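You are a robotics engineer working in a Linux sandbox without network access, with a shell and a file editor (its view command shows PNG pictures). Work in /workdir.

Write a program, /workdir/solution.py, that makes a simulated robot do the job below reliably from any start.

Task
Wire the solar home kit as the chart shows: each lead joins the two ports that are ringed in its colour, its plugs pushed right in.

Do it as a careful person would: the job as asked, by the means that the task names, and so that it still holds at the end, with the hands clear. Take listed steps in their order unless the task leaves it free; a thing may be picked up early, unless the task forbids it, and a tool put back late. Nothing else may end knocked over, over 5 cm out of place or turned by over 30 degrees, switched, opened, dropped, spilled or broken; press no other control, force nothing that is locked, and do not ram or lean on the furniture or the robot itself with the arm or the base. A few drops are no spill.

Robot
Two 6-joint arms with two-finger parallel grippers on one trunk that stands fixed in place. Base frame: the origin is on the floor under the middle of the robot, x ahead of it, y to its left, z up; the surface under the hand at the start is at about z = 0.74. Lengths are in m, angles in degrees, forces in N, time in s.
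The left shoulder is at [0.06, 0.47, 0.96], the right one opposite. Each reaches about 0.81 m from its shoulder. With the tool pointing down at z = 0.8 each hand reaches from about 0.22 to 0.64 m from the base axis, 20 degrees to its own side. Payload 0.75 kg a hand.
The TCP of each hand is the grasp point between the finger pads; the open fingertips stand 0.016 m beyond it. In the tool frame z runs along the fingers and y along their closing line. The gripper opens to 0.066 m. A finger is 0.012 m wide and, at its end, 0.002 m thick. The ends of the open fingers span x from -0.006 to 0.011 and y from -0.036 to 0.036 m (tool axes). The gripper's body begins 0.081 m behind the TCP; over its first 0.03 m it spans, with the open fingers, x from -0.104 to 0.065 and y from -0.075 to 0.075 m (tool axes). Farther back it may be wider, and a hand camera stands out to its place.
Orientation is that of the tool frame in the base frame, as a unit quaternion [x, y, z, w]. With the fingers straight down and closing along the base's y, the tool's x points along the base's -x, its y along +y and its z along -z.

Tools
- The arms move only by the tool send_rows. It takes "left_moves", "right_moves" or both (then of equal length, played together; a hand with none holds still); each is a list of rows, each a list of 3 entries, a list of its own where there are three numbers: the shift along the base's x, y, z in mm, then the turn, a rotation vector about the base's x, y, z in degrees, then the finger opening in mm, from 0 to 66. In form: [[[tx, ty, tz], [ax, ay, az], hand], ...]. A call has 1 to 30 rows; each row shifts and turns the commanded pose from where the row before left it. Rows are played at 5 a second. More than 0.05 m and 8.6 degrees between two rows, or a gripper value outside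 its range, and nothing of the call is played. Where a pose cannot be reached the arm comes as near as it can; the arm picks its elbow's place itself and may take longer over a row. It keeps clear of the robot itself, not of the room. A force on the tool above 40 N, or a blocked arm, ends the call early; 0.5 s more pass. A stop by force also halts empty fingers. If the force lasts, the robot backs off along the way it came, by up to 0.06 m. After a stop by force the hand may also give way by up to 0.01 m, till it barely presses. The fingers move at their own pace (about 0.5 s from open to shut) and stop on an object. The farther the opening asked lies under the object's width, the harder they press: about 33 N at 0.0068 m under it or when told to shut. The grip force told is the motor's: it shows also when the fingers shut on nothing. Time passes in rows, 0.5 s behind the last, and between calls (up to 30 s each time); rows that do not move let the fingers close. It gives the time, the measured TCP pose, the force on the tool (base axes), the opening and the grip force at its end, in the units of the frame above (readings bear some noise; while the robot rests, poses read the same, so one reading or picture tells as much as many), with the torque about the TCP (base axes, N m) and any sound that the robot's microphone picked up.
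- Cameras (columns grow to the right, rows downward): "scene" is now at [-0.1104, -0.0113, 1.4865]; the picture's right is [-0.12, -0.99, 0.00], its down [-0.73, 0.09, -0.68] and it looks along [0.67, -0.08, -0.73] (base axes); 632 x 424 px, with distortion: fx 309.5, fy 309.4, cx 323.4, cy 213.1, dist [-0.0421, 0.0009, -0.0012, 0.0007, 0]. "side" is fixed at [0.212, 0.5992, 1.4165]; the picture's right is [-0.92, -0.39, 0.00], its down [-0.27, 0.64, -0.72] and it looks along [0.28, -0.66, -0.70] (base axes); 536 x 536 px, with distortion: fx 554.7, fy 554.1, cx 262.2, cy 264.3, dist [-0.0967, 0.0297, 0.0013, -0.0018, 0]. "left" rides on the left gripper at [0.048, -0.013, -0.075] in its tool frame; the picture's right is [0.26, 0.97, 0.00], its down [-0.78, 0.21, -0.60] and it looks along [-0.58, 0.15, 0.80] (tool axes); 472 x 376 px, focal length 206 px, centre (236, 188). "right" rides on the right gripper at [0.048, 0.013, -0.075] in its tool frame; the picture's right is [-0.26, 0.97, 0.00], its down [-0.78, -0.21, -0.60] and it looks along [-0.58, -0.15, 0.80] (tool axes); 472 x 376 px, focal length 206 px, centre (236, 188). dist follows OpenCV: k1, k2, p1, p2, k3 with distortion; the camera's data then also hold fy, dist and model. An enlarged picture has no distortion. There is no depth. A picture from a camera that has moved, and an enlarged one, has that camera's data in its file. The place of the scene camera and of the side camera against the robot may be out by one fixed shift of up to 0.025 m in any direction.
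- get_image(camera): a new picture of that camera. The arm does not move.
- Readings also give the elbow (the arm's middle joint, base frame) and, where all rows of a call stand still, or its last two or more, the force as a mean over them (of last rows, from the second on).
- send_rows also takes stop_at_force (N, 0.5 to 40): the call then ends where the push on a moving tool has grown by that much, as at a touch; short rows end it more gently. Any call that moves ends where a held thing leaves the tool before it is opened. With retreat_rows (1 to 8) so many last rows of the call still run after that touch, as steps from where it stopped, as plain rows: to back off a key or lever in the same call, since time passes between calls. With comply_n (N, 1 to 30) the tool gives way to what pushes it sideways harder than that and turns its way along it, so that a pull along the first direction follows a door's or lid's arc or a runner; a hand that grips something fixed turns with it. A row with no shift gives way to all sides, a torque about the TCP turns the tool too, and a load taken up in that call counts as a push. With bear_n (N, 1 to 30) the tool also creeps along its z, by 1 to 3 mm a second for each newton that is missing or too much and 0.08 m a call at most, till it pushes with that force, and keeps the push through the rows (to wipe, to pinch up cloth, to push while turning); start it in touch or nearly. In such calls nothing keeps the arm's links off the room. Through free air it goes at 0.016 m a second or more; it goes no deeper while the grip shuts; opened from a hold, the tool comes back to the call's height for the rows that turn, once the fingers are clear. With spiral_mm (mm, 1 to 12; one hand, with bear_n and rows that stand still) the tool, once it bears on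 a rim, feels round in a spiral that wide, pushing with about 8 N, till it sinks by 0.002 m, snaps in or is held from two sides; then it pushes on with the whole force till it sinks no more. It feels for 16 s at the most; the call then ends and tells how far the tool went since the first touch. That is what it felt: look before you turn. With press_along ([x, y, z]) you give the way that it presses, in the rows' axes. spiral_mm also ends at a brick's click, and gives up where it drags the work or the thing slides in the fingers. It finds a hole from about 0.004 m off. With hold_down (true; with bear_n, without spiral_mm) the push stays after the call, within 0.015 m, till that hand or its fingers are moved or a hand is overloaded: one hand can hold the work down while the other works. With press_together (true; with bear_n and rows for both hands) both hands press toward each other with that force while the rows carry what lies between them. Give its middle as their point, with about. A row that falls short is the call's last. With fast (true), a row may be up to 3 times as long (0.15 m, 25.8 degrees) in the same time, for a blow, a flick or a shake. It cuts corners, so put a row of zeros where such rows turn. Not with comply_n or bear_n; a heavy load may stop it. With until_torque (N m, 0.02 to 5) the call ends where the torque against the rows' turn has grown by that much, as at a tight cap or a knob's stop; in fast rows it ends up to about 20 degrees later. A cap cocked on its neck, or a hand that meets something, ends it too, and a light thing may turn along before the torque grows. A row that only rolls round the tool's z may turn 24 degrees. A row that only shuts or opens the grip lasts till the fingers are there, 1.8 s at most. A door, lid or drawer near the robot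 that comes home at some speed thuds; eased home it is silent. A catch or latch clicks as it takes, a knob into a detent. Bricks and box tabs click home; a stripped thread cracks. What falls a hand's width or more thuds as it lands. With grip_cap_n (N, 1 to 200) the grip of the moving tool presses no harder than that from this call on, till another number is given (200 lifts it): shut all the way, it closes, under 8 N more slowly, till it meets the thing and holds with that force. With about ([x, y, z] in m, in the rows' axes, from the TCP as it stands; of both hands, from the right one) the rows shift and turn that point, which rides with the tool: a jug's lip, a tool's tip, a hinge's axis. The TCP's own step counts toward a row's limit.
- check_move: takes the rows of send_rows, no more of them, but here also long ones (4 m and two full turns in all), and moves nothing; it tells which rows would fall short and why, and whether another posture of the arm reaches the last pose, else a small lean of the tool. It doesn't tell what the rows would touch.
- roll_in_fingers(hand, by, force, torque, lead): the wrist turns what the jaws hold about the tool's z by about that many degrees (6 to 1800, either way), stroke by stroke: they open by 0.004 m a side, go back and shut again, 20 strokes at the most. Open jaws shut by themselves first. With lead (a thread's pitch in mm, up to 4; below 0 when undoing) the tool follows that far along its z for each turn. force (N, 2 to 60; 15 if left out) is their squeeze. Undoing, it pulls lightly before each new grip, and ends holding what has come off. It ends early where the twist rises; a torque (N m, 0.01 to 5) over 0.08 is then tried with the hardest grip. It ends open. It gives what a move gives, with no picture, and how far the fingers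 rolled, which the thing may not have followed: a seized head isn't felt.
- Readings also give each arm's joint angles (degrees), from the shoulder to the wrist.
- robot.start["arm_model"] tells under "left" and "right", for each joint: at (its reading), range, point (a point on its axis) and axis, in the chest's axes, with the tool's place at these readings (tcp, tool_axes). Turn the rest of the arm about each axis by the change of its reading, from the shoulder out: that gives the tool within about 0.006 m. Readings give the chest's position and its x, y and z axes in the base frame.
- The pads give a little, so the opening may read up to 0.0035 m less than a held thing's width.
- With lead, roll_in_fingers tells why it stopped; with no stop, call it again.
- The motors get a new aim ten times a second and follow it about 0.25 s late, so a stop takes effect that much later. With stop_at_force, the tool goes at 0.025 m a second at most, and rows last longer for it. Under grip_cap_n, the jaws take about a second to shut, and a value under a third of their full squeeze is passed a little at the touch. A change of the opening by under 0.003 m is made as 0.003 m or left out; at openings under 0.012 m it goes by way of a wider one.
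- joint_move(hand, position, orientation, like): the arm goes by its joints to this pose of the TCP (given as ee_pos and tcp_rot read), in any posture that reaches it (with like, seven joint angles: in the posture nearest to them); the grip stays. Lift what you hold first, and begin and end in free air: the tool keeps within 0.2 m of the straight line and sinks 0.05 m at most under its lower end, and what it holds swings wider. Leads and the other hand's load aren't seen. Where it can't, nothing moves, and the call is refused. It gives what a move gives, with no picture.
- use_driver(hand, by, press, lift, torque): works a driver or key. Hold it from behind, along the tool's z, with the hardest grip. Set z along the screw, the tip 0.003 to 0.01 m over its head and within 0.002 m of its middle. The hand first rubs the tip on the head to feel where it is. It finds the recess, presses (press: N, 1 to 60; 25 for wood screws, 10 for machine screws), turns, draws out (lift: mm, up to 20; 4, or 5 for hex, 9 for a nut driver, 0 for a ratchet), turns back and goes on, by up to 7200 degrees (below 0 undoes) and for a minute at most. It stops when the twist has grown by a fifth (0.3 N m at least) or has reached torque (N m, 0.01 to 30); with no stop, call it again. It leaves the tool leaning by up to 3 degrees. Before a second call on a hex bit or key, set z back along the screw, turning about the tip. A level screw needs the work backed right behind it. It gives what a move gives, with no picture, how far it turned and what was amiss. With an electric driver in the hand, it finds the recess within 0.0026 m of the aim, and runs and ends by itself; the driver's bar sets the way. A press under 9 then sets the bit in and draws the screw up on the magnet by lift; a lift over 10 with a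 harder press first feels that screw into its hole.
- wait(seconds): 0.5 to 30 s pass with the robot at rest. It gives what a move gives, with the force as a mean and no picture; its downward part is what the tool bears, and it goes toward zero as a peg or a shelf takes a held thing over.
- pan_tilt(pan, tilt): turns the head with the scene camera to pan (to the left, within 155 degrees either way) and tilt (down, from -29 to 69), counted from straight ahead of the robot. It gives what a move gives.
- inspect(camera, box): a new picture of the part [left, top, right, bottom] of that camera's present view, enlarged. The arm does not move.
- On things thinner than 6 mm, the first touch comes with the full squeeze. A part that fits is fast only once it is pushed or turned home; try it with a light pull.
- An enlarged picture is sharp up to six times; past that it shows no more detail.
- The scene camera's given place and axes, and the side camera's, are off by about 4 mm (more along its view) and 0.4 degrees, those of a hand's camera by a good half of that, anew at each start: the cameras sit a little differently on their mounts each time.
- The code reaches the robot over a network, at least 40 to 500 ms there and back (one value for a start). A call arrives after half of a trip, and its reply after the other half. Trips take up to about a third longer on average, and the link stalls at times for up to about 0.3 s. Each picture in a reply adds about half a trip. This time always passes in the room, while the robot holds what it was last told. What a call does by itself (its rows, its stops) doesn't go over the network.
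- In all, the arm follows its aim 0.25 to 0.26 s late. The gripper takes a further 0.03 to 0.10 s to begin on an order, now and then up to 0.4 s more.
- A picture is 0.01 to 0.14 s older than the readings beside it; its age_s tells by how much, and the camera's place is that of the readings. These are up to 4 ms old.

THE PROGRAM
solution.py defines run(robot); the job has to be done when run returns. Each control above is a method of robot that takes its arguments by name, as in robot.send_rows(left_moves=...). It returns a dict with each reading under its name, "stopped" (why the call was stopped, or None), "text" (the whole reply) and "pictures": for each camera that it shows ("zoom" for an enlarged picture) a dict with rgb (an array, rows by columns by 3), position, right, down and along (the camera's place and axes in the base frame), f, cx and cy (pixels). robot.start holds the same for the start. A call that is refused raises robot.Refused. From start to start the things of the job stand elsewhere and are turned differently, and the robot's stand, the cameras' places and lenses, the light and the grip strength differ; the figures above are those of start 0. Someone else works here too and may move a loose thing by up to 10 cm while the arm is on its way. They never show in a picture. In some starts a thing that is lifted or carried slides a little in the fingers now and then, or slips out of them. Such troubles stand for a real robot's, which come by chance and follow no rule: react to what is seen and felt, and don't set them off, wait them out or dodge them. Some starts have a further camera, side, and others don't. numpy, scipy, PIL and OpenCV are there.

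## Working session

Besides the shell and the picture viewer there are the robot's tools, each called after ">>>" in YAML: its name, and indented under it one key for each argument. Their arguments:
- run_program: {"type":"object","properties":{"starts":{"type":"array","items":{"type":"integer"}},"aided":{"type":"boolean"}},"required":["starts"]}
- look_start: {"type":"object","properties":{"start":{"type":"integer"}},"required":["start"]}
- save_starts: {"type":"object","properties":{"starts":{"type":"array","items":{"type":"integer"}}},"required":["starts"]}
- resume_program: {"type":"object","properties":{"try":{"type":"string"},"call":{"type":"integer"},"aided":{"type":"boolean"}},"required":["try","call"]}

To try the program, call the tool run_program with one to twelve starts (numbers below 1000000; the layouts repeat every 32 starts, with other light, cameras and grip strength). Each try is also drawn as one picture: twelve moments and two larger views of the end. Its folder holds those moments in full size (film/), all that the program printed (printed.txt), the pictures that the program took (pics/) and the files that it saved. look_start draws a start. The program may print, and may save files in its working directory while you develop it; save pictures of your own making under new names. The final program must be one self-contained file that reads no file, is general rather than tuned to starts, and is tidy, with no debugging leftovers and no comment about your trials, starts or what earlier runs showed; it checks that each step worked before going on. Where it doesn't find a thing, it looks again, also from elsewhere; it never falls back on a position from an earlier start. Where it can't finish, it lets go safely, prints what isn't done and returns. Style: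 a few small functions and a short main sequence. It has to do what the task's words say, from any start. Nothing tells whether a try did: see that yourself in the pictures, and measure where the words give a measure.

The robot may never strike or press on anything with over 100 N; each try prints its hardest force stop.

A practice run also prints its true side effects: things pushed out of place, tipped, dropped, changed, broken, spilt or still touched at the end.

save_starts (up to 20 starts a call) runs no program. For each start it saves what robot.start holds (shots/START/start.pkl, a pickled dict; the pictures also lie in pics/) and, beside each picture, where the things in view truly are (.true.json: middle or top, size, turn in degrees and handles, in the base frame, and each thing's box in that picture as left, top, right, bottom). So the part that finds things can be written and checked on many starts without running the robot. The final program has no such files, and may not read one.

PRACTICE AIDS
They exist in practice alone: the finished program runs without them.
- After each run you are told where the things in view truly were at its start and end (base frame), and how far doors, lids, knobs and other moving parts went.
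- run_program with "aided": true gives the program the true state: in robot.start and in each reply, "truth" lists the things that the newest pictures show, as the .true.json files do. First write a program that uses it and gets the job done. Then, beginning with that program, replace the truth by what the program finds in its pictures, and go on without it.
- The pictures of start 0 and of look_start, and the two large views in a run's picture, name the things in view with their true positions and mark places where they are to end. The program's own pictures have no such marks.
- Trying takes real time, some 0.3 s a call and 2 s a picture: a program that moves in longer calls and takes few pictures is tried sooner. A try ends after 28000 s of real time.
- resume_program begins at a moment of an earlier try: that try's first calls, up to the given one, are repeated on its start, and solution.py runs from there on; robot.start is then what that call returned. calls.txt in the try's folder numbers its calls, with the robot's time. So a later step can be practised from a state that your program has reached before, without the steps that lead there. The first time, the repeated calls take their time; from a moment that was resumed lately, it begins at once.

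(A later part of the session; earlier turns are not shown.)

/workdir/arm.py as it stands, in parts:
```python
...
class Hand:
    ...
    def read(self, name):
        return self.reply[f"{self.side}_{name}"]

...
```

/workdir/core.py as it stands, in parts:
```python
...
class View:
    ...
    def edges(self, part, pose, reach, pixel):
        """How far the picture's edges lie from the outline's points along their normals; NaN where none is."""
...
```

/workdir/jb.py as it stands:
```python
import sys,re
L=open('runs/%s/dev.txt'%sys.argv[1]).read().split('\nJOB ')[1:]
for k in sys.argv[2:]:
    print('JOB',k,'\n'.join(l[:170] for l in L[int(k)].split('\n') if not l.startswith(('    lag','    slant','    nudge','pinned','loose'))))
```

>>> run_program:
  starts: [120,113,123,107]

```text
start 120: the program ran to its end; ended at 840 s after 760 calls; force stops 0; side effects: none; picture: runs/037_start120/film.png
truly, at the start (base frame, m): yellow test lead middle [0.334, -0.041, 0.743]; yellow plug middle [0.315, 0.129, 0.746], turned 3.0 degrees; yellow plug middle [0.369, -0.208, 0.746], turned -165.0 degrees; red test lead middle [0.41, 0.025, 0.744]; red plug middle [0.353, 0.183, 0.746], turned 12.0 degrees; red plug middle [0.423, -0.134, 0.746], turned 157.0 degrees; blue test lead middle [0.379, -0.139, 0.743]; blue plug middle [0.365, 0.031, 0.746], turned 6.0 degrees; blue plug middle [0.385, -0.309, 0.746], turned -179.0 degrees; green test lead middle [0.323, -0.122, 0.743]; green plug middle [0.301, 0.047, 0.746], turned 7.0 degrees; green plug middle [0.344, -0.291, 0.746], turned -175.0 degrees; white test lead middle [0.402, -0.044, 0.743]; white plug middle [0.406, 0.121, 0.746], turned 10.0 degrees; white plug middle [0.401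, -0.211, 0.746], turned -166.0 degrees; wiring chart middle [0.633, -0.047, 0.904], turned -90.0 degrees
truly, at the end (base frame, m): yellow test lead middle [0.333, 0.062, 0.758]; yellow plug middle [0.38, 0.184, 0.771], turned -55.0 degrees; yellow plug middle [0.438, -0.016, 0.771], turned -90.0 degrees; red test lead middle [0.344, 0.005, 0.76]; red plug middle [0.431, 0.071, 0.772], turned 174.0 degrees; red plug middle [0.438, -0.049, 0.772], turned -89.0 degrees; blue test lead middle [0.347, -0.135, 0.757]; blue plug middle [0.435, -0.083, 0.773], turned -90.0 degrees; blue plug middle [0.433, -0.216, 0.772], turned -97.0 degrees; green test lead middle [0.344, -0.186, 0.758]; green plug middle [0.438, -0.115, 0.772], turned -90.0 degrees; green plug middle [0.416, -0.291, 0.772], turned -110.0 degrees; white test lead middle [0.339, -0.222, 0.755]; white plug middle [0.437, -0.149, 0.772], turned -90.0 degrees; white plug middle [0.375, -0.357, 0.772], turned -128.0 degrees; lantern cell middle [0.251, -0.681, 0.756], turned -90.0 degrees
truly, parts that move: white flat box right front ear turns from 90 (shut) to 0 (open) degrees: -0 at the start, -0 to -0 on the way, -0 at the end
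something keeps the fingers off the plug
something keeps the fingers off the plug

start 113: the program ran to its end; ended at 1093 s after 727 calls; force stops 0; side effects: none; picture: runs/037_start113/film.png
truly, at the start (base frame, m): yellow test lead middle [0.393, 0.067, 0.743]; yellow plug middle [0.402, 0.238, 0.746], turned -3.0 degrees; yellow plug middle [0.382, -0.103, 0.746], turned 177.0 degrees; red test lead middle [0.312, 0.082, 0.743]; red plug middle [0.296, 0.252, 0.746], turned 5.0 degrees; red plug middle [0.328, -0.088, 0.746], turned -175.0 degrees; blue test lead middle [0.415, -0.044, 0.743]; blue plug middle [0.429, 0.126, 0.746], turned -5.0 degrees; blue plug middle [0.4, -0.214, 0.746], turned 175.0 degrees; green test lead middle [0.375, -0.108, 0.743]; green plug middle [0.364, 0.063, 0.746], turned 3.0 degrees; green plug middle [0.383, -0.278, 0.746], turned -177.0 degrees; white test lead middle [0.454, 0.032, 0.743]; white plug middle [0.448, 0.202, 0.746], turned 2.0 degrees; white plug middle [0.459, -0.139, 0.746], turned -178.0 degrees; wiring chart middle [0.678, 0.012, 0.904], turned -85.0 degrees
truly, at the end (base frame, m): yellow test lead middle [0.384, 0.162, 0.756]; yellow plug middle [0.43, 0.284, 0.772], turned -55.0 degrees; yellow plug middle [0.488, 0.084, 0.772], turned -90.0 degrees; red test lead middle [0.395, 0.105, 0.757]; red plug middle [0.481, 0.171, 0.772], turned -82.0 degrees; red plug middle [0.488, 0.051, 0.772], turned -90.0 degrees; blue test lead middle [0.397, -0.041, 0.757]; blue plug middle [0.488, 0.018, 0.772], turned -90.0 degrees; blue plug middle [0.483, -0.116, 0.772], turned -96.0 degrees; green test lead middle [0.393, -0.09, 0.759]; green plug middle [0.488, -0.015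, 0.772], turned -90.0 degrees; green plug middle [0.466, -0.19, 0.772], turned -110.0 degrees; white test lead middle [0.384, -0.128, 0.755]; white plug middle [0.487, -0.049, 0.771], turned -90.0 degrees; white plug middle [0.426, -0.257, 0.772], turned -128.0 degrees; lantern cell middle [0.302, -0.58, 0.756], turned -90.0 degrees

start 123: the program ran to its end; ended at 796 s after 707 calls; force stops 1, the hardest at 40 N; side effects: none; picture: runs/037_start123/film.png
truly, at the start (base frame, m): yellow test lead middle [0.445, -0.041, 0.743]; yellow plug middle [0.462, 0.129, 0.746], turned -6.0 degrees; yellow plug middle [0.427, -0.211, 0.746], turned 174.0 degrees; red test lead middle [0.37, 0.022, 0.743]; red plug middle [0.389, 0.192, 0.746], turned -6.0 degrees; red plug middle [0.351, -0.147, 0.746], turned 174.0 degrees; blue test lead middle [0.469, -0.107, 0.743]; blue plug middle [0.469, 0.063, 0.746], turned -1.0 degrees; blue plug middle [0.466, -0.278, 0.746], turned 179.0 degrees; green test lead middle [0.377, -0.161, 0.743]; green plug middle [0.405, 0.008, 0.746], turned -10.0 degrees; green plug middle [0.348, -0.329, 0.746], turned 170.0 degrees; white test lead middle [0.512, -0.047, 0.743]; white plug middle [0.518, 0.123, 0.746], turned -3.0 degrees; white plug middle [0.504, -0.218, 0.746], turned 178.0 degrees; wiring chart middle [0.743, -0.049, 0.904], turned -92.0 degrees
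truly, at the end (base frame, m): yellow test lead middle [0.433, 0.063, 0.757]; yellow plug middle [0.48, 0.185, 0.772], turned -57.0 degrees; yellow plug middle [0.538, -0.016, 0.772], turned -90.0 degrees; red test lead middle [0.445, 0.006, 0.757]; red plug middle [0.531, 0.071, 0.772], turned -83.0 degrees; red plug middle [0.538, -0.05, 0.772], turned -89.0 degrees; blue test lead middle [0.447, -0.142, 0.757]; blue plug middle [0.538, -0.082, 0.772], turned -89.0 degrees; blue plug middle [0.533, -0.216, 0.772], turned -96.0 degrees; green test lead middle [0.443, -0.19, 0.759]; green plug middle [0.538, -0.115, 0.772], turned -90.0 degrees; green plug middle [0.516, -0.291, 0.772], turned -109.0 degrees; white test lead middle [0.45, -0.221, 0.76]; white plug middle [0.538, -0.149, 0.772], turned -90.0 degrees; white plug middle [0.475, -0.357, 0.772], turned -128.0 degrees; lantern cell middle [0.352, -0.68, 0.756], turned -90.0 degrees
truly, parts that move: white flat box right front ear turns from 90 (shut) to 0 (open) degrees: -0 at the start, -0 to -0 on the way, -0 at the end

start 107: the program ran to its end; ended at 717 s after 650 calls; force stops 0; side effects: none; picture: runs/037_start107/film.png
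truly, at the start (base frame, m): yellow test lead middle [0.362, 0.213, 0.743]; yellow plug middle [0.343, 0.383, 0.746], turned 7.0 degrees; yellow plug middle [0.376, 0.043, 0.746], turned -174.0 degrees; red test lead middle [0.298, 0.195, 0.743]; red plug middle [0.287, 0.366, 0.746], turned 3.0 degrees; red plug middle [0.308, 0.025, 0.746], turned -177.0 degrees; blue test lead middle [0.408, 0.059, 0.743]; blue plug middle [0.414, 0.23, 0.746], turned -2.0 degrees; blue plug middle [0.4, -0.112, 0.746], turned 178.0 degrees; green test lead middle [0.348, 0.119, 0.743]; green plug middle [0.347, 0.29, 0.746], turned -2.0 degrees; green plug middle [0.348, -0.052, 0.746], turned -180.0 degrees; white test lead middle [0.434, 0.168, 0.743]; white plug middle [0.425, 0.338, 0.746], turned 3.0 degrees; white plug middle [0.442, -0.002, 0.746], turned -177.0 degrees; wiring chart middle [0.692, 0.161, 0.904], turned -89.0 degrees
truly, at the end (base frame, m): yellow test lead middle [0.384, 0.262, 0.756]; yellow plug middle [0.43, 0.384, 0.772], turned -55.0 degrees; yellow plug middle [0.488, 0.184, 0.772], turned -90.0 degrees; red test lead middle [0.395, 0.206, 0.756]; red plug middle [0.481, 0.271, 0.772], turned -82.0 degrees; red plug middle [0.488, 0.15, 0.771], turned -90.0 degrees; blue test lead middle [0.396, 0.058, 0.757]; blue plug middle [0.488, 0.118, 0.773], turned -91.0 degrees; blue plug middle [0.482, -0.016, 0.772], turned -96.0 degrees; green test lead middle [0.393, 0.01, 0.76]; green plug middle [0.488, 0.085, 0.772], turned -90.0 degrees; green plug middle [0.465, -0.09, 0.773], turned -110.0 degrees; white test lead middle [0.384, -0.029, 0.756]; white plug middle [0.487, 0.052, 0.772], turned -90.0 degrees; white plug middle [0.425,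 -0.156, 0.772], turned -128.0 degrees; dimmer board middle [0.315, -0.557, 0.777], turned -90.0 degrees
```

```bash
cd /workdir && python3 summ.py runs/037_start120 | cut -c1-260; grep "^in " runs/037_start120/dev.txt; grep -h "felt" runs/037*/dev.txt | awk '{print $2}' | sort | uniq -c | tr '\n' ' '
```

```text
== runs/037_start120
errors [  0.8  -0.2   0.5  -2.8  -2.9   0.7 -17.2   1.9  -0.8] 1.4723825870933265
errors [  0.9   0.5  -0.1  -3.8  -1.9  -1.6 -16.7   8.4  -1.1] 1.1798575477783846
white right 20 0 port -282 0 c4.2 | plug [1.0, 1.0, 1.0] dn 2 op 0.0149 | piv 0.1 held 0.76 port 0.49 gaps 5 -0.6,-0.3 | push ['24:8.6!']
white right 20 0 port -66 0 c7.8 | plug [0.89, 0.85, 0.85] dn 2 op 0.0149 | piv -0.7 held 0.62 port 0.47 gaps 6 -0.2,0.6 | push ['24:10.5!']
blue left 0 0 pull c2.4 | plug [1.0, 0.99, 0.97] dn 2 op 0.0118 | piv 1.5 held 0.86 port 0 gaps 0  | push []
blue right 20 0 port -134 0 c2.0 | plug [1.0, 1.0, 1.0] dn 2 op 0.012 | piv -3.0 held 0.85 port 0.45 gaps 5 -0.,0.7 | push ['18:11.6!']
blue right 30 0 port 0 0 c12.2 | plug [0.95, 0.91, 0.92] dn 2 op 0.0118 | piv 0.6 held 0.79 port 0.35 gaps 7 -0.3,-0.4 | push ['30:8.9'] NB unsnapped [ 7.1 -0.9 -1.7 -0.4  3.6  1.4]
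green left 10 0 pull c9.1 | plug [0.97, 0.98, 0.98] dn 1 op  | piv 0 held 0 port 0 gaps 0  | push [] TROUBLE carry something keeps the fingers off the plug
green left 20 0 pull c7.9 | plug [0.98, 0.99, 0.97] dn 1 op  | piv 0 held 0 port 0 gaps 0  | push [] TROUBLE carry something keeps the fingers off the plug
green left 0 0 pull c9.9 | plug [0.96, 0.96, 0.96] dn 1 op 0.012 | piv 0.6 held 0.83 port 0 gaps 0  | push []
green right 10 -8 port -212 0 c13.8 | plug [1.0, 1.0, 1.0] dn 2 op 0.012 | piv 9.0 held 0.73 port 0.41 gaps 7 0.1,0.3 | push ['21:9.4!']
green right 20 0 port -32 0 c5.0 | plug [1.0, 1.0, 1.0] dn 2 op 0.0118 | piv 0.9 held 0.79 port 0.46 gaps 5 0.6,-0.1 | push ['12:10.!']
red left 20 0 pull c0.4 | plug [1.0, 1.0, 1.0] dn 1 op 0.0108 | piv 1.3 held 0.86 port 0 gaps 0  | push []
red left 20 0 port 33 -16 c3.3 | plug [1.0, 1.0, 1.0] dn 2 op 0.0108 | piv 0.4 held 0.8 port 0.28 gaps 19 -0.9,1.4 | push ['24:5.6', '24:4.8', '12:8.5!'] NB unsnapped [  5.4   0.1   0.8 -15.8  -0.3   0.4] NB unsnapped [  4.4  -0.3   0.7 -16.3  -0.4  -0.4]
red left 20 0 port 154 0 c1.1 | plug [1.0, 1.0, 1.0] dn 2 op 0.0108 | piv -0.2 held 0.78 port 0.39 gaps 5 0.1,-0.2 | push ['21:9.3!']
yellow left 10 -8 pull c7.2 | plug [1.0, 1.0, 0.96] dn 1 op 0.012 | piv 0.1 held 0.78 port 0 gaps 0  | push []
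yellow left 20 0 port 274 0 c26.5 | plug [1.0, 1.0, 1.0] dn 1 op 0.0118 | piv -0.4 held 0.78 port 0.42 gaps 5 0.6,-0.1 | push ['18:9.5!']
yellow right 20 0 port 66 0 c5.9 | plug [0.99, 1.0, 1.0] dn 2 op 0.012 | piv 0.0 held 0.81 port 0.42 gaps 5 -0.3,0.3 | push ['24:8.8!']
in w-1:-0.3
in w1:0.3 w-1:-0.1
in w1:0.3 w-1:-0.2
in b-1:1.0 w1:0.3 w-1:-0.1
in b1:-1.5 b-1:0.8 w1:0.3 w-1:-0.1
in b1:-1.5 b-1:0.8 w1:0.3 w-1:-0.1
in b1:-1.5 b-1:0.7 w1:0.3 w-1:-0.1
in b1:-1.5 b-1:0.8 w1:0.3 w-1:-0.1
in b1:-1.6 b-1:0.7 g-1:0.6 w1:0.3 w-1:-0.1
in b1:-1.7 b-1:0.7 g1:0.5 g-1:0.7 w1:0.3 w-1:-0.1
in b1:-1.7 b-1:0.7 g1:0.6 g-1:0.7 w1:0.3 w-1:-0.1
in r-1:0.6 b1:-1.8 b-1:0.7 g1:0.6 g-1:0.7 w1:0.3 w-1:-0.1
in r1:0.6 r-1:0.5 b1:-1.8 b-1:0.7 g1:0.5 g-1:0.7 w1:0.3 w-1:-0.1
in r1:0.7 r-1:0.6 b1:-1.7 b-1:0.7 g1:0.6 g-1:0.7 w1:0.3 w-1:-0.1
in y1:-0.0 r1:0.7 r-1:0.6 b1:-1.7 b-1:0.7 g1:0.5 g-1:0.7 w1:0.3 w-1:-0.1
in y1:0.1 y-1:-0.0 r1:0.6 r-1:0.6 b1:-1.7 b-1:0.7 g1:0.5 g-1:0.7 w1:0.3 w-1:-0.1
      2 0.0113       1 0.0115      15 0.0125      15 0.0126       3 0.0127       6 0.0129       1 0.013       1 0.0132       1 0.0135       1 0.0139       1 0.0143       1 0.0152       2 0.0155       3 0.0156       2 0.0157       1 0.0165       1 0.0173 
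```

```bash
cd /workdir && python3 t37.py 'runs/037*' | cut -c1-220; python3 t37.py 'runs/036*12[03]' 'runs/036*113' 'runs/036*107' | cut -c1-220 | head -12; for s in 113 123 107; do python3 summ.py runs/037_start$s | grep "==\|TROUBLE\|STOP\|NB\|', '" | cut -c1-420; done; python3 t36.py 'runs/037*' | cut -c1-200;  python3 jb.py 037_start120 4 | grep -v "_port" | cut -c1-120
```

```text
yellow left 6 ok 5 y [-1.  -0.9 -0.7 -0.4  1.7] z [-1.9 -0.4  0.2  0.6  0.9] Fz [-2.4  0.   2.1  4.8  7.9] F [12.8 15.8 18.  18.  20.2] x [ 9.5  9.5  9.6 10.1 10.3]
yellow right 3 ok 2 y [0.1 0.1 0.1 0.7 1.3] z [-0.1  0.   0.2  0.7  1.1] Fz [-2.9  0.7  5.2  5.7  6. ] F [13.2 18.  24.  25.5 26.7] x [8.8 8.8 8.9 8.9 8.9]
red left 7 ok 6 y [-1.  -0.8 -0.7 -0.2  0.1] z [-0.2  0.1  0.3  0.4  0.5] Fz [-4.7 -3.8  3.4  3.9  5.3] F [12.9 15.  15.  22.5 24. ] x [ 8.4  8.9  9.4 10.1 10.5]
blue left 3 ok 3 y [-0.6 -0.4 -0.2 -0.1  0. ] z [-0.3 -0.   0.4  0.6  0.7] Fz [-0.8 -0.4  0.2  2.1  3.7] F [12.6 15.  18.  18.  18. ] x [ 8.5  9.4 10.6 10.9 11.1]
blue right 6 ok 4 y [-0.5 -0.3 -0.1  0.2  0.6] z [-1.9  0.1  0.5  0.6  0.9] Fz [-10.3   1.6   3.4   4.4   5.6] F [12.8 15.  16.5 22.5 28.5] x [ 9.7 10.  10.3 10.8 11.4]
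green right 6 ok 6 y [-0.2 -0.   0.2  0.5  0.7] z [-0.3 -0.1  0.4  0.7  1.2] Fz [-2.5  2.3  3.5  5.6  6. ] F [12.  12.  12.  16.5 20.2] x [ 9.4  9.7  9.9 10.2 10.8]
white right 7 ok 6 y [-0.3 -0.3  0.3  1.   1.6] z [-1.  -0.3  0.1  0.7  1. ] Fz [-5.  -2.2 -0.3  5.5  9.8] F [12.9 15.  18.  21.  24. ] x [ 8.8  9.6 10.1 10.5 10.6]
yellow left 8 ok 8 y [-1.4 -1.2 -0.8 -0.6 -0.2] z [0.4 0.5 0.8 1.1 1.6] Fz [0.1 1.5 3.5 5.4 8.1] F [15.  15.  18.  18.8 21. ] x [ 8.9  9.1  9.3 10.1 10.5]
red left 7 ok 7 y [-1.5 -1.2 -1.2 -0.6 -0.1] z [-0.3  0.1  0.4  0.6  1.1] Fz [-6.6 -3.3  1.7  5.4  5.8] F [15.  16.5 18.  24.  27. ] x [ 8.5  8.7  9.9 10.4 11. ]
blue left 3 ok 3 y [-0.4 -0.4 -0.4 -0.3 -0.2] z [-0.2 -0.2 -0.2  0.1  0.3] Fz [0.1 0.7 1.4 2.4 3.2] F [18. 18. 18. 18. 18.] x [ 9.7  9.9 10.2 10.3 10.4]
blue right 6 ok 5 y [-0.4 -0.2  0.1  0.4  0.5] z [-0.4  0.1  0.2  0.8  1. ] Fz [1.5 3.9 4.3 5.7 6.8] F [ 9.8 12.8 15.  17.2 27. ] x [ 8.4  9.8  9.8 10.  10.4]
green right 7 ok 6 y [-0.4 -0.4 -0.3  0.1  0.2] z [-0.9 -0.7 -0.3 -0.   0.2] Fz [-7.7  0.4  2.4  3.2  3.5] F [15.  15.  18.  18.  26.4] x [ 9.2  9.6 10.1 10.9 11.2]
white right 8 ok 6 y [-0.   0.4  0.7  0.7  1.4] z [-0.4 -0.3 -0.3 -0.1  0.2] Fz [-1.4 -0.4  1.2  6.4 10.9] F [13.1 17.2 19.5 21.  22.9] x [ 9.4  9.5  9.6  9.8 10.1]
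700 742.5 1 z [-0.9 -0.9 -0.9 -0.9 -0.9] Fz [-10.9 -10.9 -10.9 -10.9 -10.9] F [30. 30. 30. 30. 30.]
742.5 743.5 6 z [-0.4 -0.3  0.   0.3  0.9] Fz [-0.4  3.4  4.   5.7 10. ] F [12.8 15.  15.  19.5 27.8]
743.5 744.5 15 z [-0.5 -0.2  0.2  0.4  0.5] Fz [-3.5  0.2  1.7  3.8  7.6] F [14.1 18.  18.  19.5 22.8]
744.5 745.5 7 z [-0.4  0.   0.6  0.8  1. ] Fz [-0.6  0.8  1.7  3.8  6.5] F [15.  16.5 18.  21.  23.1]
745.5 752 12 z [-0.5 -0.1  0.1  1.   1.6] Fz [-3.1 -0.3  2.5  5.   7.2] F [10.7 15.  18.  18.  23.7]
036_start113 white right 20 16 port -282 0 c3.1 743.98 [-0.3  1.1  0.9] [ 5.1  0.3 -0.3] [-0.1 -0.8  0.9]
== runs/037_start113
white right 20 16 port -282 0 c3.1 | plug [0.99, 0.99, 0.99] dn 2 op 0.015 | piv -0.4 held 0.77 port 0.45 gaps 12 0.2,0.6 | push ['12:-1.1', '18:10.1!'] NB unsnapped [-1.8 -1.7 -5.4 -0.9  0.6 -0.9]
yellow left 20 0 port 275 0 c1.1 | plug [1.0, 1.0, 1.0] dn 1 op 0.0119 | piv -0.7 held 0.76 port 0.39 gaps 16 0.3,0.1 | push ['12:1.4', '12:0.4', '15:9.9!'] NB unsnapped [ 1.1  1.5 -4.   0.5  0.4  0.1] NB unsnapped [-0.1  2.6 -0.4  0.5 -1.8  0.8]
== runs/037_start123
blue right 10 24 port -134 0 c5.9 | plug [1.0, 1.0, 1.0] dn 2 op 0.014 | piv -4.0 held 0.7 port 0.57 gaps 7 -0.3,0.6 | push ['24:14.6'] NB unsnapped [ 6.6  0.1 -0.   0.4  3.9  0.5]
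yellow right 30 8 port 66 16 c8.6 | plug [1.0, 1.0, 1.0] dn 1 op 0.0123 | piv -4.1 held 0.74 port 0.42 gaps 6 -0.,-0.1 | push ['27:12.2'] STOP stopped in row 2 (right hand): the force on the tool passed its limit at 40 N (the re NB unsnapped [ 7.6  0.7  0.6 15.8  2.2  0.6]
== runs/037_start107
yellow 12 z [745.  745.1 745.7 746.6 747.1 748.  748.1] z0 [744.4 744.8 745.5 746.8 747.3 748.7 749.2] held dz [-2.2 -1.8 -1.  -0.4 -0.2  0.3  0.4]
red 9 z [744.4 744.7 745.4 745.7 746.2 746.4 746.4] z0 [745.  745.3 745.6 746.7 747.2 748.4 748.5] held dz [-0.3 -0.3 -0.2  0.2  0.2  0.4  0.5]
blue 13 z [744.3 744.6 745.1 745.3 746.3 747.9 749.5] z0 [742.9 744.  745.  745.4 746.3 747.9 749.2] held dz [-2.6 -2.  -0.6 -0.1  0.   0.7  1.3]
green 14 z [743.5 743.6 744.5 745.1 745.6 746.3 746.7] z0 [743.5 743.5 744.3 744.9 745.6 746.2 746.6] held dz [-0.9 -0.8 -0.5 -0.1  0.1  0.7  1.4]
white 9 z [743.8 744.3 745.2 745.4 745.9 746.7 746.9] z0 [743.9 744.3 745.4 746.2 746.5 747.6 747.6] held dz [-0.6 -0.6 -0.3 -0.1  0.2  1.   1.5]
miss first [-5.  -2.9 -0.6 -0.1  0.6  1.4  2.6] last [-5.  -1.3 -0.4  0.   0.5  1.1  2.5] Fz [1.4 1.6 1.9 2.2 2.7 4.9 9.9] [-3.6 -1.1  1.5  2.   2.5  4.9  9.9]
037_start120 green left 10 0 [743.86, 746.52, 743.66] miss -4.0 -4.0 F 8.8 8.8 held 0 0
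037_start120 green left 20 0 [746.58, 746.29, 744.5] miss -5.0 -5.0 F 9.9 9.9 held 0 0
037_start123 red left 30 0 [747.0, 746.04, 745.39] miss -0.6 -0.6 F 7.1 7.1 held 0.5 -0.8
037_start107 [-1.  -0.2 -0.7 -0.6  3.5 -0.3 -0.4 -0.8 -1.  -0.3 -0.8 -0.5 -0.3] [0.2]
037_start113 [-0.8  0.3  0.5 -2.5 -0.5 -0.3  0.9  1.1 -1.6  0.3] [-0.6 -0.6  0.9  0.1 -1.4]
037_start120 [-0.9 -2.3 -1.5 -1.4  0.4 -0.9  0.2  0.4  2.1] [-0.8 -2.2 -1.  -0.7 -0.4 -2.3 -0. ]
037_start123 [-1.2  1.   1.3 -0.6] [ 0.9 -0.1 -1.7  0.2  0.7 -1.   2.  -0. ]
JOB 4 blue right 30 0 port 0 0 c12.2
077_plug rev=0.82 seen=0.95 at=[ 3.7  3.6 -3.1  2.1 -0.1 -1.2] z=742.91
078_plug rev=0.75 seen=0.91 at=[ 0.8 -0.3 -0.5  1.2  3.9 -0.3] z=744.50
079_plug rev=0.77 seen=0.92 at=[ 0.3 -0.3  0.3  0.2  4.7 -0. ] z=745.27
  down [-0.8  2.5 -2.6  0.1 -0.2 -0.1] [-4.1, -5.2, 3.7]
  down [-0.4  1.8 -0.1  0.1 -0.2 -0.1] [-4.6, -5.3, 3.8]
  felt 0.0125 7.3 [-1.0, -2.1, 2.6] 11.0
  shut 0.0118 32.8
080_held score=0.94 seen=0.88 at=[ 1.3 -0.2 -0.6 -0.1  2.3  0.2]
081_held score=0.95 seen=0.83 at=[-0.4 -0.2  0.1  0.   0.9 -0.3]
082_held score=1.00 seen=0.89 at=[-0.   0.1  0.1 -0.  -0.4  0.1]
  gap 24 [-25.2  -1.   -1.6  -0.2  -0.1   0.3]
084_held score=0.97 seen=0.84 at=[-0.1  0.   0.1 -0.  -0.2  0.1]
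  gap 14 [-15.4   1.7   0.5   0.1  -0.2   0.3]
086_held score=0.98 seen=0.81 at=[ 0.  -0.  -0.  -0.  -0.2  0. ]
  gap 8 [-7.   0.9 -0.1  0.1 -0.5 -0. ]
088_held score=0.96 seen=0.79 at=[ 0.1 -0.1 -0.1 -0.  -0.3 -0.2]
  gap 4.5 [-4.5 -1.6 -0.  -0.1 -0.7 -0.3]
090_held score=0.98 seen=0.79 at=[ 0.5 -0.2 -0.4 -0.  -0.5 -0.5]
  gap 2.5 [-2.5 -0.7 -0.4 -0.1 -1.3 -0.6]
092_held score=0.98 seen=0.85 at=[ 0.6 -0.2 -0.4 -0.1 -0.7 -0.4]
  gap 2 [-0.8 -1.1 -0.1 -0.2 -1.9 -1. ]
094_held score=0.99 seen=0.85 at=[ 0.4 -0.1 -0.4 -0.1 -0.3 -0. ]
  gap 2 [-2.2 -0.3 -0.4 -0.1 -2.3 -1. ]
  push 0 [ 1.1  0.  -0.9 -0.1 -2.3 -1.1] [-4.0, -5.6, 2.0] False
  push 3 [ 0.9 -1.5 -4.3 -0.8  1.6  0.8] [-5.7, -1.6, 5.3] False
  push 6 [ 2.2 -0.7 -3.2  0.1  1.3 -0.2] [-5.1, -0.5, -2.1] False
  push 9 [ 3.1 -0.6 -2.6  0.   0.7 -0. ] [-8.1, 2.6, -6.1] False
  push 12 [ 3.6 -0.8 -2.6 -0.2  0.3  0. ] [-14.5, -3.0, -7.3] False
  push 15 [ 3.8 -0.5 -3.1 -0.3  0.3  0.1] [-11.9, 2.4, -8.4] False
  push 18 [ 4.2 -0.5 -2.8 -0.3  0.2  0.2] [-14.0, 5.1, -11.8] False
  push 21 [ 6.4 -0.2 -1.7 -0.1 -0.3  0.1] [-12.9, 5.8, -12.4] False
  push 24 [ 7.1 -0.6 -1.7 -0.6 -0.3  1. ] [-17.7, -0.1, -13.3] False
  push 27 [ 8.3 -0.2 -0.7 -0.4 -0.3  0.8] [-21.0, -6.1, -14.2] False
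  push 30 [ 8.9 -0.6 -0.3 -0.3 -0.2  0.5] [-24.8, -11.4, -13.1] False
    relaxed [-1.0, -3.9, -3.7] [ 0.1 -1.1 -0.8 -0.   0.2 -0.2] None
096_held score=1.00 seen=0.87 at=[-1.2  0.3 -0.1  0.1  3.7  1.1]
NB unsnapped [ 7.1 -0.9 -1.7 -0.4  3.6  1.4]
in b1:-1.5 b-1:0.8 w1:0.3 w-1:-0.1
097_scene
  spot [-105.  405.] 90Traceback (most recent call last):
  File "/workdir/t37.py", line 19, in <module>
    q=[x for x in r if lo<=x['z']<hi]; print(lo,hi,len(q),'z',pc([x['m'][1:-1,2].mean() for x in q]),'Fz',pc([x['F'][-2,2] for x in q]),'F',pc([3*x['n']-3 for x in q]))
                                                              ~~^^^^^^^^^^^^^^^^^^^^^^^^^^^^^^^^^^^^
  File "/workdir/t37.py", line 12, in <lambda>
    pc=lambda x:np.percentile(x,[5,25,50,75,95])
                ~~~~~~~~~~~~~^^^^^^^^^^^^^^^^^^^
    return _quantile_unchecked(
        a, q, axis, out, overwrite_input, method, keepdims, weights)
    return _ureduce(a,
                    func=_quantile_ureduce_func,
    ...<5 lines>...
                    overwrite_input=overwrite_input,
                    method=method)
    r = func(a, **kwargs)
    result = _quantile(arr,
                       quantiles=q,
    ...<2 lines>...
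                       out=out,
                       weights=wgt)
    slices_having_nans = np.isnan(arr[-1, ...])
                                  ~~~^^^^^^^^^
IndexError: index -1 is out of bounds for axis 0 with size 0
```

```bash
cd /workdir && cat > t38.py <<'E'
import sys,glob,re,collections,numpy as np
np.set_printoptions(precision=1,suppress=True,linewidth=200)
R=[]
for n,d in enumerate(sorted(sum([glob.glob(g) for g in sys.argv[1:]],[]))):
    for j in open(d+'/dev.txt').read().split('\nJOB ')[1:]:
        w=j.split('\n')[0].split()
        parts=j.split('  push 0 ')
        for k in range(1,len(parts)):
            p=parts[k]; g=re.findall(r'gap \S+ \[(.*?)\]',parts[k-1])[-1]
            s=re.findall(r'(?:^|push \d+ )\[(.*?)\] \[(.*?)\] (\w+)',p)
            m=np.array([[float(x) for x in a.split()] for a,_,_ in s]); F=np.array([[float(x) for x in b.split(',')] for _,b,_ in s])
            R.append(dict(run=d[5:],m=m,F=F,ok=s[-1][2]=='True',n=len(s),w=w,g=np.array([float(x) for x in g.split()])))
pc=lambda x:np.percentile(x,[5,25,50,75,95])
R=[x for x in R if x['n']>2]
def by(name,f,edges):
    print(name)
    for lo,hi in zip(edges,edges[1:]):
        q=[x for x in R if lo<=f(x)<hi]
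        if q: print('  ',lo,hi,len(q),'fail',sum(not x['ok'] for x in q),'jump',pc([np.linalg.norm(x['m'][1,1:3]-x['m'][0,1:3]) for x in q]),'F',np.mean([3*x['n']-3 for x in q if x['ok']] or 0).round(1))
N=np.linalg.norm
by('rot at 0',lambda x:N(x['m'][0,3:]),[0,.5,1,1.5,2,2.5,9])
by('lat at gap',lambda x:N(x['g'][1:3]),[0,.4,.6,.8,1.2,9])
by('lat at 0',lambda x:N(x['m'][0,1:3]),[0,.5,1,1.5,2,2.5,9])
by('depth at 0',lambda x:x['m'][0,0],[-9,-1,0,1,2,3,9])
by('lat at 3',lambda x:N(x['m'][1,1:3]),[0,.5,1,1.5,2,2.5,3,9])
by('depth at 3',lambda x:x['m'][1,0],[-9,-1,0,1,2,3,4,19])
for x in R:
    if not x['ok']: print(x['run'],*x['w'][:7],'g',x['g'][:3],'|',x['m'][0],*x['m'][1:5,:3],x['n']*3-3,x['m'][-1,0])
E
python3 t38.py 'runs/03[567]*'
```

```text
rot at 0
   0 0.5 38 fail 1 jump [0.1 0.4 0.7 1.  1.6] F 16.9
   0.5 1 78 fail 8 jump [0.2 0.4 0.7 1.3 2.2] F 18.1
   1 1.5 55 fail 6 jump [0.3 0.6 1.  1.4 3.4] F 16.4
   1.5 2 30 fail 5 jump [0.2 0.5 0.9 1.8 3.4] F 16.4
   2 2.5 16 fail 2 jump [0.4 0.8 1.1 1.5 2. ] F 17.1
   2.5 9 7 fail 4 jump [ 0.4  1.1  2.7  3.3 10.6] F 16.0
lat at gap
   0 0.4 64 fail 7 jump [0.2 0.4 0.8 1.4 2.7] F 16.4
   0.4 0.6 76 fail 9 jump [0.2 0.5 1.  1.4 3.1] F 17.3
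   0.6 0.8 61 fail 6 jump [0.2 0.4 0.9 1.5 3.5] F 17.3
   0.8 1.2 17 fail 3 jump [0.3 0.4 0.8 1.1 1.6] F 18.2
   1.2 9 6 fail 1 jump [0.7 1.1 1.2 1.3 2.4] F 18.0
lat at 0
   0 0.5 41 fail 2 jump [0.1 0.3 0.4 0.7 1.1] F 16.2
   0.5 1 78 fail 9 jump [0.2 0.5 0.9 1.3 2.6] F 16.4
   1 1.5 57 fail 4 jump [0.2 0.6 0.9 1.3 2.3] F 18.2
   1.5 2 30 fail 5 jump [0.3 0.8 1.2 1.9 3.1] F 18.1
   2 2.5 11 fail 3 jump [0.8 1.3 1.5 2.4 9.5] F 16.9
   2.5 9 7 fail 3 jump [1.9 2.1 2.3 3.8 5.2] F 18.8
depth at 0
   -9 -1 15 fail 3 jump [0.2 0.6 0.8 1.4 3.2] F 16.0
   -1 0 60 fail 9 jump [0.3 0.5 1.  1.4 2.6] F 17.4
   0 1 85 fail 5 jump [0.1 0.3 0.8 1.2 2.7] F 16.7
   1 2 56 fail 6 jump [0.2 0.6 0.9 1.6 3. ] F 17.7
   2 3 8 fail 3 jump [0.3 0.5 0.9 1.3 3. ] F 18.6
lat at 3
   0 0.5 52 fail 2 jump [0.2 0.4 0.7 1.4 2.1] F 16.5
   0.5 1 83 fail 5 jump [0.2 0.4 0.8 1.1 1.4] F 16.8
   1 1.5 50 fail 5 jump [0.2 0.5 0.8 1.2 1.8] F 16.6
   1.5 2 16 fail 2 jump [0.3 0.4 1.2 1.9 2.2] F 20.1
   2 2.5 11 fail 2 jump [1.  1.5 2.2 2.6 4.4] F 21.3
   2.5 3 3 fail 2 jump [2.2 2.3 2.5 2.7 2.9] F 21.0
   3 9 8 fail 7 jump [2.5 3.5 3.8 4.4 5.2] F 18.0
depth at 3
   -9 -1 8 fail 3 jump [0.6 0.8 1.2 2.3 4. ] F 18.0
   -1 0 19 fail 5 jump [0.3 0.7 1.1 1.5 2.6] F 15.4
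   0 1 45 fail 6 jump [0.1 0.4 0.8 1.3 3.7] F 17.9
   1 2 69 fail 4 jump [0.3 0.6 1.  1.5 2.3] F 17.5
   2 3 60 fail 6 jump [0.2 0.3 0.6 1.1 2.9] F 16.7
   3 4 18 fail 2 jump [0.3 0.6 1.  1.3 2.1] F 16.3
   4 19 5 fail 0 jump [0.6 0.7 0.9 1.3 1.5] F 18.0
035_start84 white right 20 0 port -65 0 g [-2.9  0.5  0.5] | [-0.4  1.7  0.8 -0.4  0.5 -0. ] [ 0.5  1.6 -2.7] [ 0.1  1.8 -2.6] [ 1.3  0.1 -2.2] [ 1.8 -0.1 -1.5] 15 1.8
035_start84 white right 20 0 port -65 0 g [-2.7 -0.9  0.6] | [ 2.5  0.8 -0.4  0.2  0.8  0.1] [ 2.6  0.4 -0.8] [ 2.8  0.1 -1. ] [ 4.1 -0.5  0.1] [4.7 0.  0.2] 30 7.2
035_start84 white right 20 0 port -65 0 g [-2.7 -0.4 -0.6] | [ 1.1  1.8 -1.7 -0.9  2.7 -0.2] [  2.2  -5.6 -13. ] [ 1.  -6.  -9.5] [ 1.8 -5.7 -3.2] [ 1.4 -4.7 -2.7] 12 1.4
035_start84 yellow left 30 0 port 65 -24 g [-2.9  0.1  0.1] | [ 0.4 -0.8 -0.6  0.1  1.3  0.8] [ 0.7 -0.3 -3.9] [ 2.3  0.2 -3.1] [ 2.3  0.6 -3.3] [ 0.9  0.7 -2.7] 12 0.9
036_start110 white right 30 0 port -283 0 g [-2.7  1.4  1.1] | [-2.6  1.5 -0.8  2.2 -0.2  1.5] [-1.4 -0.9 -2. ] [-0.3 -0.2 -1.6] [ 0.5 -0.4 -1.5] [ 0.6 -0.3 -1.8] 12 0.6
036_start110 red left 20 0 port 33 -16 g [-2.2 -0.3 -0.6] | [ 0.6 -0.1 -0.7 -0.4 -1.1 -0.6] [ 1.7  1.9 -0.5] [ 1.6  1.4 -0.6] [ 3.9  0.5 -0.3] [ 4.   0.8 -0.3] 24 7.4
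036_start111 white left 20 -8 port -66 0 g [-2.5 -0.2 -0.5] | [ 2.8  0.7 -0.   0.9 -0.2 -0. ] [ 2.6 -1.  -3.5] [ 4.3  0.6 -3.2] [ 4.6  0.4 -2.2] [ 4.3  0.5 -2.5] 27 17.7
036_start111 red left 20 0 port 32 0 g [-2.7  0.4 -0. ] | [-1.9 -1.3  1.   0.3  1.2  0.3] [ 0.1 -1.  -3.3] [ 0.6 -1.  -3.3] [ 1.5 -0.4 -2.7] [ 1.8 -0.3 -2.7] 15 1.9
036_start113 white right 20 16 port -282 0 g [-2.5  0.3  0.4] | [-0.3  1.1  0.9  1.7  0.   0.4] [1.7 0.5 0.7] [3.1 0.5 0.7] [3.8 0.4 0.3] [5.1 0.1 0.3] 21 5.1
036_start117 yellow left 30 0 port 66 -24 g [-2.9 -0.1 -0.4] | [-1.  -0.3  0.4  0.1  1.3  0.7] [-0.8 -1.1 -1.8] [-0.6 -0.5 -2.2] [ 1.7  0.8 -1.3] [ 1.3 -0.7 -1.1] 12 1.3
036_start117 yellow left 30 0 port 66 -24 g [-2.3  0.5  0.5] | [-1.  -0.9 -2.   0.2  0.7 -0.5] [-0.3 -0.9 -1.7] [-0.4 -0.1 -1. ] [ 1.6 -0.1  0.1] [ 1.8 -0.2  0.4] 15 2.1
036_start120 white right 20 0 port -282 0 g [-3.1  0.4  0.4] | [-0.6  0.8 -0.2  1.8 -0.7 -0.2] [-0.5  1.3 -0. ] [-0.5  1.9 -0.1] [-0.1  1.7 -0.5] [ 0.7  1.2 -0.2] 12 0.7
036_start120 green right 10 0 port -212 0 g [-2.7  0.8  0.2] | [ 1.3 -2.  -2.1 -0.2 -0.3  0.5] [ 3.1 -0.9 -0.6] [ 3.6 -0.4 -0.4] [ 5.  -0.5 -0.9] [ 5.4 -0.6 -0.9] 30 10.1
036_start123 blue right 10 24 port -134 0 g [-2.6 -0.4  0.2] | [ 1.7  1.  -0.2 -0.4 -2.6  0.8] [2.  0.1 0.5] [4.1 0.3 1. ] [ 5.9 -0.   1.6] [5.9 0.5 0.9] 30 16.3
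036_start123 blue right 10 24 port -134 0 g [-1.9  0.1  0.5] | [ 0.8  1.1  0.7  1.7  1.5 -0.1] [ 2.2  0.1 -0. ] [2.7 0.6 0.5] [ 2.8  0.1 -0.3] [4.4 0.8 0.5] 30 7.7
036_start123 blue right 10 24 port -134 0 g [-1.8 -0.1  0.3] | [-0.2  0.3 -0.2  0.7  0.2  0.2] [ 1.8 -0.   0.2] [3.3 0.2 0.3] [ 4.6 -0.1  0.6] [5.2 0.7 1.2] 27 7.3
036_start99 white right 20 0 port -65 0 g [-2.7  0.4 -0. ] | [ 0.5  2.2 -0.3 -0.1  0.6  0. ] [ 0.1  0.6 -5.6] [ 0.4 -2.  -6. ] [ 0.3 -2.8 -6. ] [-0.1 -3.6 -4.4] 12 -0.1
036_start99 yellow left 30 0 port 65 -24 g [-3.4  0.3  0.2] | [-0.8 -2.1 -2.2 -0.3  0.3 -0.1] [-0.6 -0.  -2.7] [-0.3  2.7 -3.2] [-0.7  5.5 -5. ] [ 0.3  6.2 -4.5] 12 0.3
037_start113 white right 20 16 port -282 0 g [-2.5 -0.5 -0.7] | [-1.5 -1.  -1.5  0.7 -0.1  0.8] [-1.1 -0.3 -1.1] [-1.1 -0.  -1.2] [-1.3 -0.5 -1.2] [-1.1 -0.1 -1.2] 12 -1.1
037_start113 yellow left 20 0 port 275 0 g [-2.8 -0.2 -0.3] | [ 1.4  0.5 -1.6 -2.3 -0.6 -0. ] [ 1.2  2.4 -2.2] [ 1.6  2.6 -2.3] [ 1.3  2.  -2.7] [ 1.4  1.8 -3.8] 12 1.4
037_start113 yellow left 20 0 port 275 0 g [-1.2  0.1 -0. ] | [ 0.2 -0.5 -0.6 -0.9 -0.8 -0.2] [-0.1  2.3 -1.6] [ 0.1  2.2 -1.2] [ 0.1  2.8 -1.6] [ 0.4  2.4 -1.3] 12 0.4
037_start120 blue right 30 0 port 0 0 g [-2.2 -0.3 -0.4] | [ 1.1  0.  -0.9 -0.1 -2.3 -1.1] [ 0.9 -1.5 -4.3] [ 2.2 -0.7 -3.2] [ 3.1 -0.6 -2.6] [ 3.6 -0.8 -2.6] 30 8.9
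037_start120 red left 20 0 port 33 -16 g [-3.  -0.1 -0.2] | [-0.3 -0.5 -0.2  0.5 -0.8  0.1] [ 0.1 -0.9 -0.7] [ 2.4 -0.4  0.4] [ 2.7 -0.9 -0. ] [ 2.7 -1.3  0.3] 24 5.6
037_start120 red left 20 0 port 33 -16 g [-1.6 -0.2  0.6] | [-0.8  0.4 -3.6 -1.1 -0.3 -0.3] [-1.4 -0.8  0.9] [ 1.2 -0.7  1.2] [ 0.9 -0.6  0.5] [ 1.8 -1.   0.8] 24 4.8
037_start123 blue right 10 24 port -134 0 g [-1.6 -0.3  0.6] | [ 2.2  0.5  0.3 -0.4 -1.7  0.1] [ 3.   0.8 -0.1] [4.4 0.2 1. ] [ 5.7 -0.1  1.6] [6.1 0.2 1. ] 24 14.6
037_start123 yellow right 30 8 port 66 16 g [-2.3 -0.  -0.1] | [ 1.4  0.2  0.3 -0.3 -1.5  0.7] [2.4 0.2 0.6] [ 4.7 -0.1  1.2] [ 4.8 -0.2  0.7] [ 5.6 -0.3  1.1] 27 12.2
```

```bash
cd /workdir && cat >> t38.py <<'E'
by('max lat',lambda x:N(x['m'][1:-1,1:3],axis=1).max(),[0,1.5,2,2.5,3,3.5,19])
by('max lat early',lambda x:N(x['m'][1:min(4,len(x['m'])-1),1:3],axis=1).max(),[0,1.5,2,2.5,3,3.5,19])
E
python3 t38.py 'runs/03[567]*' | tail -14; cat runs/03[567]*/dev.txt | grep "^in " | tr ' ' '\n' | grep : | sed 's/-\?1:/ /' | sort -k1,1 -k2n | uniq -c | awk '{printf "%s%s:%s ",$2,$3,$1}'
```

```text
max lat
   0 1.5 153 fail 5 jump [0.2 0.4 0.8 1.2 2. ] F 16.3
   1.5 2 41 fail 8 jump [0.3 0.5 0.9 1.5 2.1] F 19.0
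   2 2.5 15 fail 2 jump [0.3 0.9 1.5 2.4 4. ] F 21.0
   2.5 3 4 fail 1 jump [0.2 0.3 0.9 1.8 2.4] F 21.0
   3 3.5 4 fail 4 jump [2.1 2.7 3.2 3.7 4.2] F 0.0
   3.5 19 7 fail 6 jump [ 2.5  3.5  3.9  5.1 11.1] F 18.0
max lat early
   0 1.5 168 fail 9 jump [0.2 0.4 0.7 1.2 2. ] F 16.5
   1.5 2 31 fail 5 jump [0.3 0.7 1.1 1.5 2.1] F 18.8
   2 2.5 11 fail 2 jump [0.5 1.4 2.2 2.6 4.4] F 21.7
   2.5 3 3 fail 0 jump [0.3 0.9 1.5 2.  2.4] F 21.0
   3 3.5 4 fail 4 jump [2.1 2.7 3.2 3.7 4.2] F 0.0
   3.5 19 7 fail 6 jump [ 2.5  3.5  3.9  5.1 11.1] F 18.0
b-5.7:1 b-1.8:2 b-1.7:5 b-1.6:1 b-1.5:4 b-0.1:1 b-0.0:11 b0.0:16 b0.1:24 b0.2:11 b0.3:2 b0.4:13 b0.5:30 b0.6:36 b0.7:92 b0.8:88 b0.9:61 b1.0:20 b1.1:8 b1.2:3 g-2.6:1 g-2.5:1 g-0.3:6 g0.0:1 g0.1:8 g0.2:10 g0.3:5 g0.4:1 g0.5:10 g0.6:19 g0.7:72 g0.8:50 g0.9:45 g1.0:39 g1.1:16 g1.2:2 r-0.5:3 r-0.4:1 r-0.3:1 r-0.2:2 r-0.1:2 r0.0:1 r0.1:5 r0.2:5 r0.3:1 r0.4:6 r0.5:15 r0.6:12 r0.7:5 r0.8:3 r0.9:1 r1.1:2 r1.2:1 w-7.4:1 w-1.4:5 w-1.3:8 w-1.2:1 w-1.0:1 w-0.9:1 w-0.8:3 w-0.7:5 w-0.6:3 w-0.5:3 w-0.4:11 w-0.3:25 w-0.2:27 w-0.1:62 w-0.0:21 w0.0:16 w0.1:34 w0.2:49 w0.3:97 w0.4:123 w0.5:48 w0.6:6 w0.7:1 w0.8:1 w1.0:13 w1.1:2 y-5.9:1 y-0.7:2 y-0.6:1 y-0.3:2 y-0.2:3 y-0.1:4 y-0.0:3 y0.0:2 y0.1:14 y0.2:10 y0.3:13 y0.4:23 y0.5:31 y0.6:14 y0.7:14 y0.8:8 y0.9:4 y1.0:2 y1.1:1 
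```

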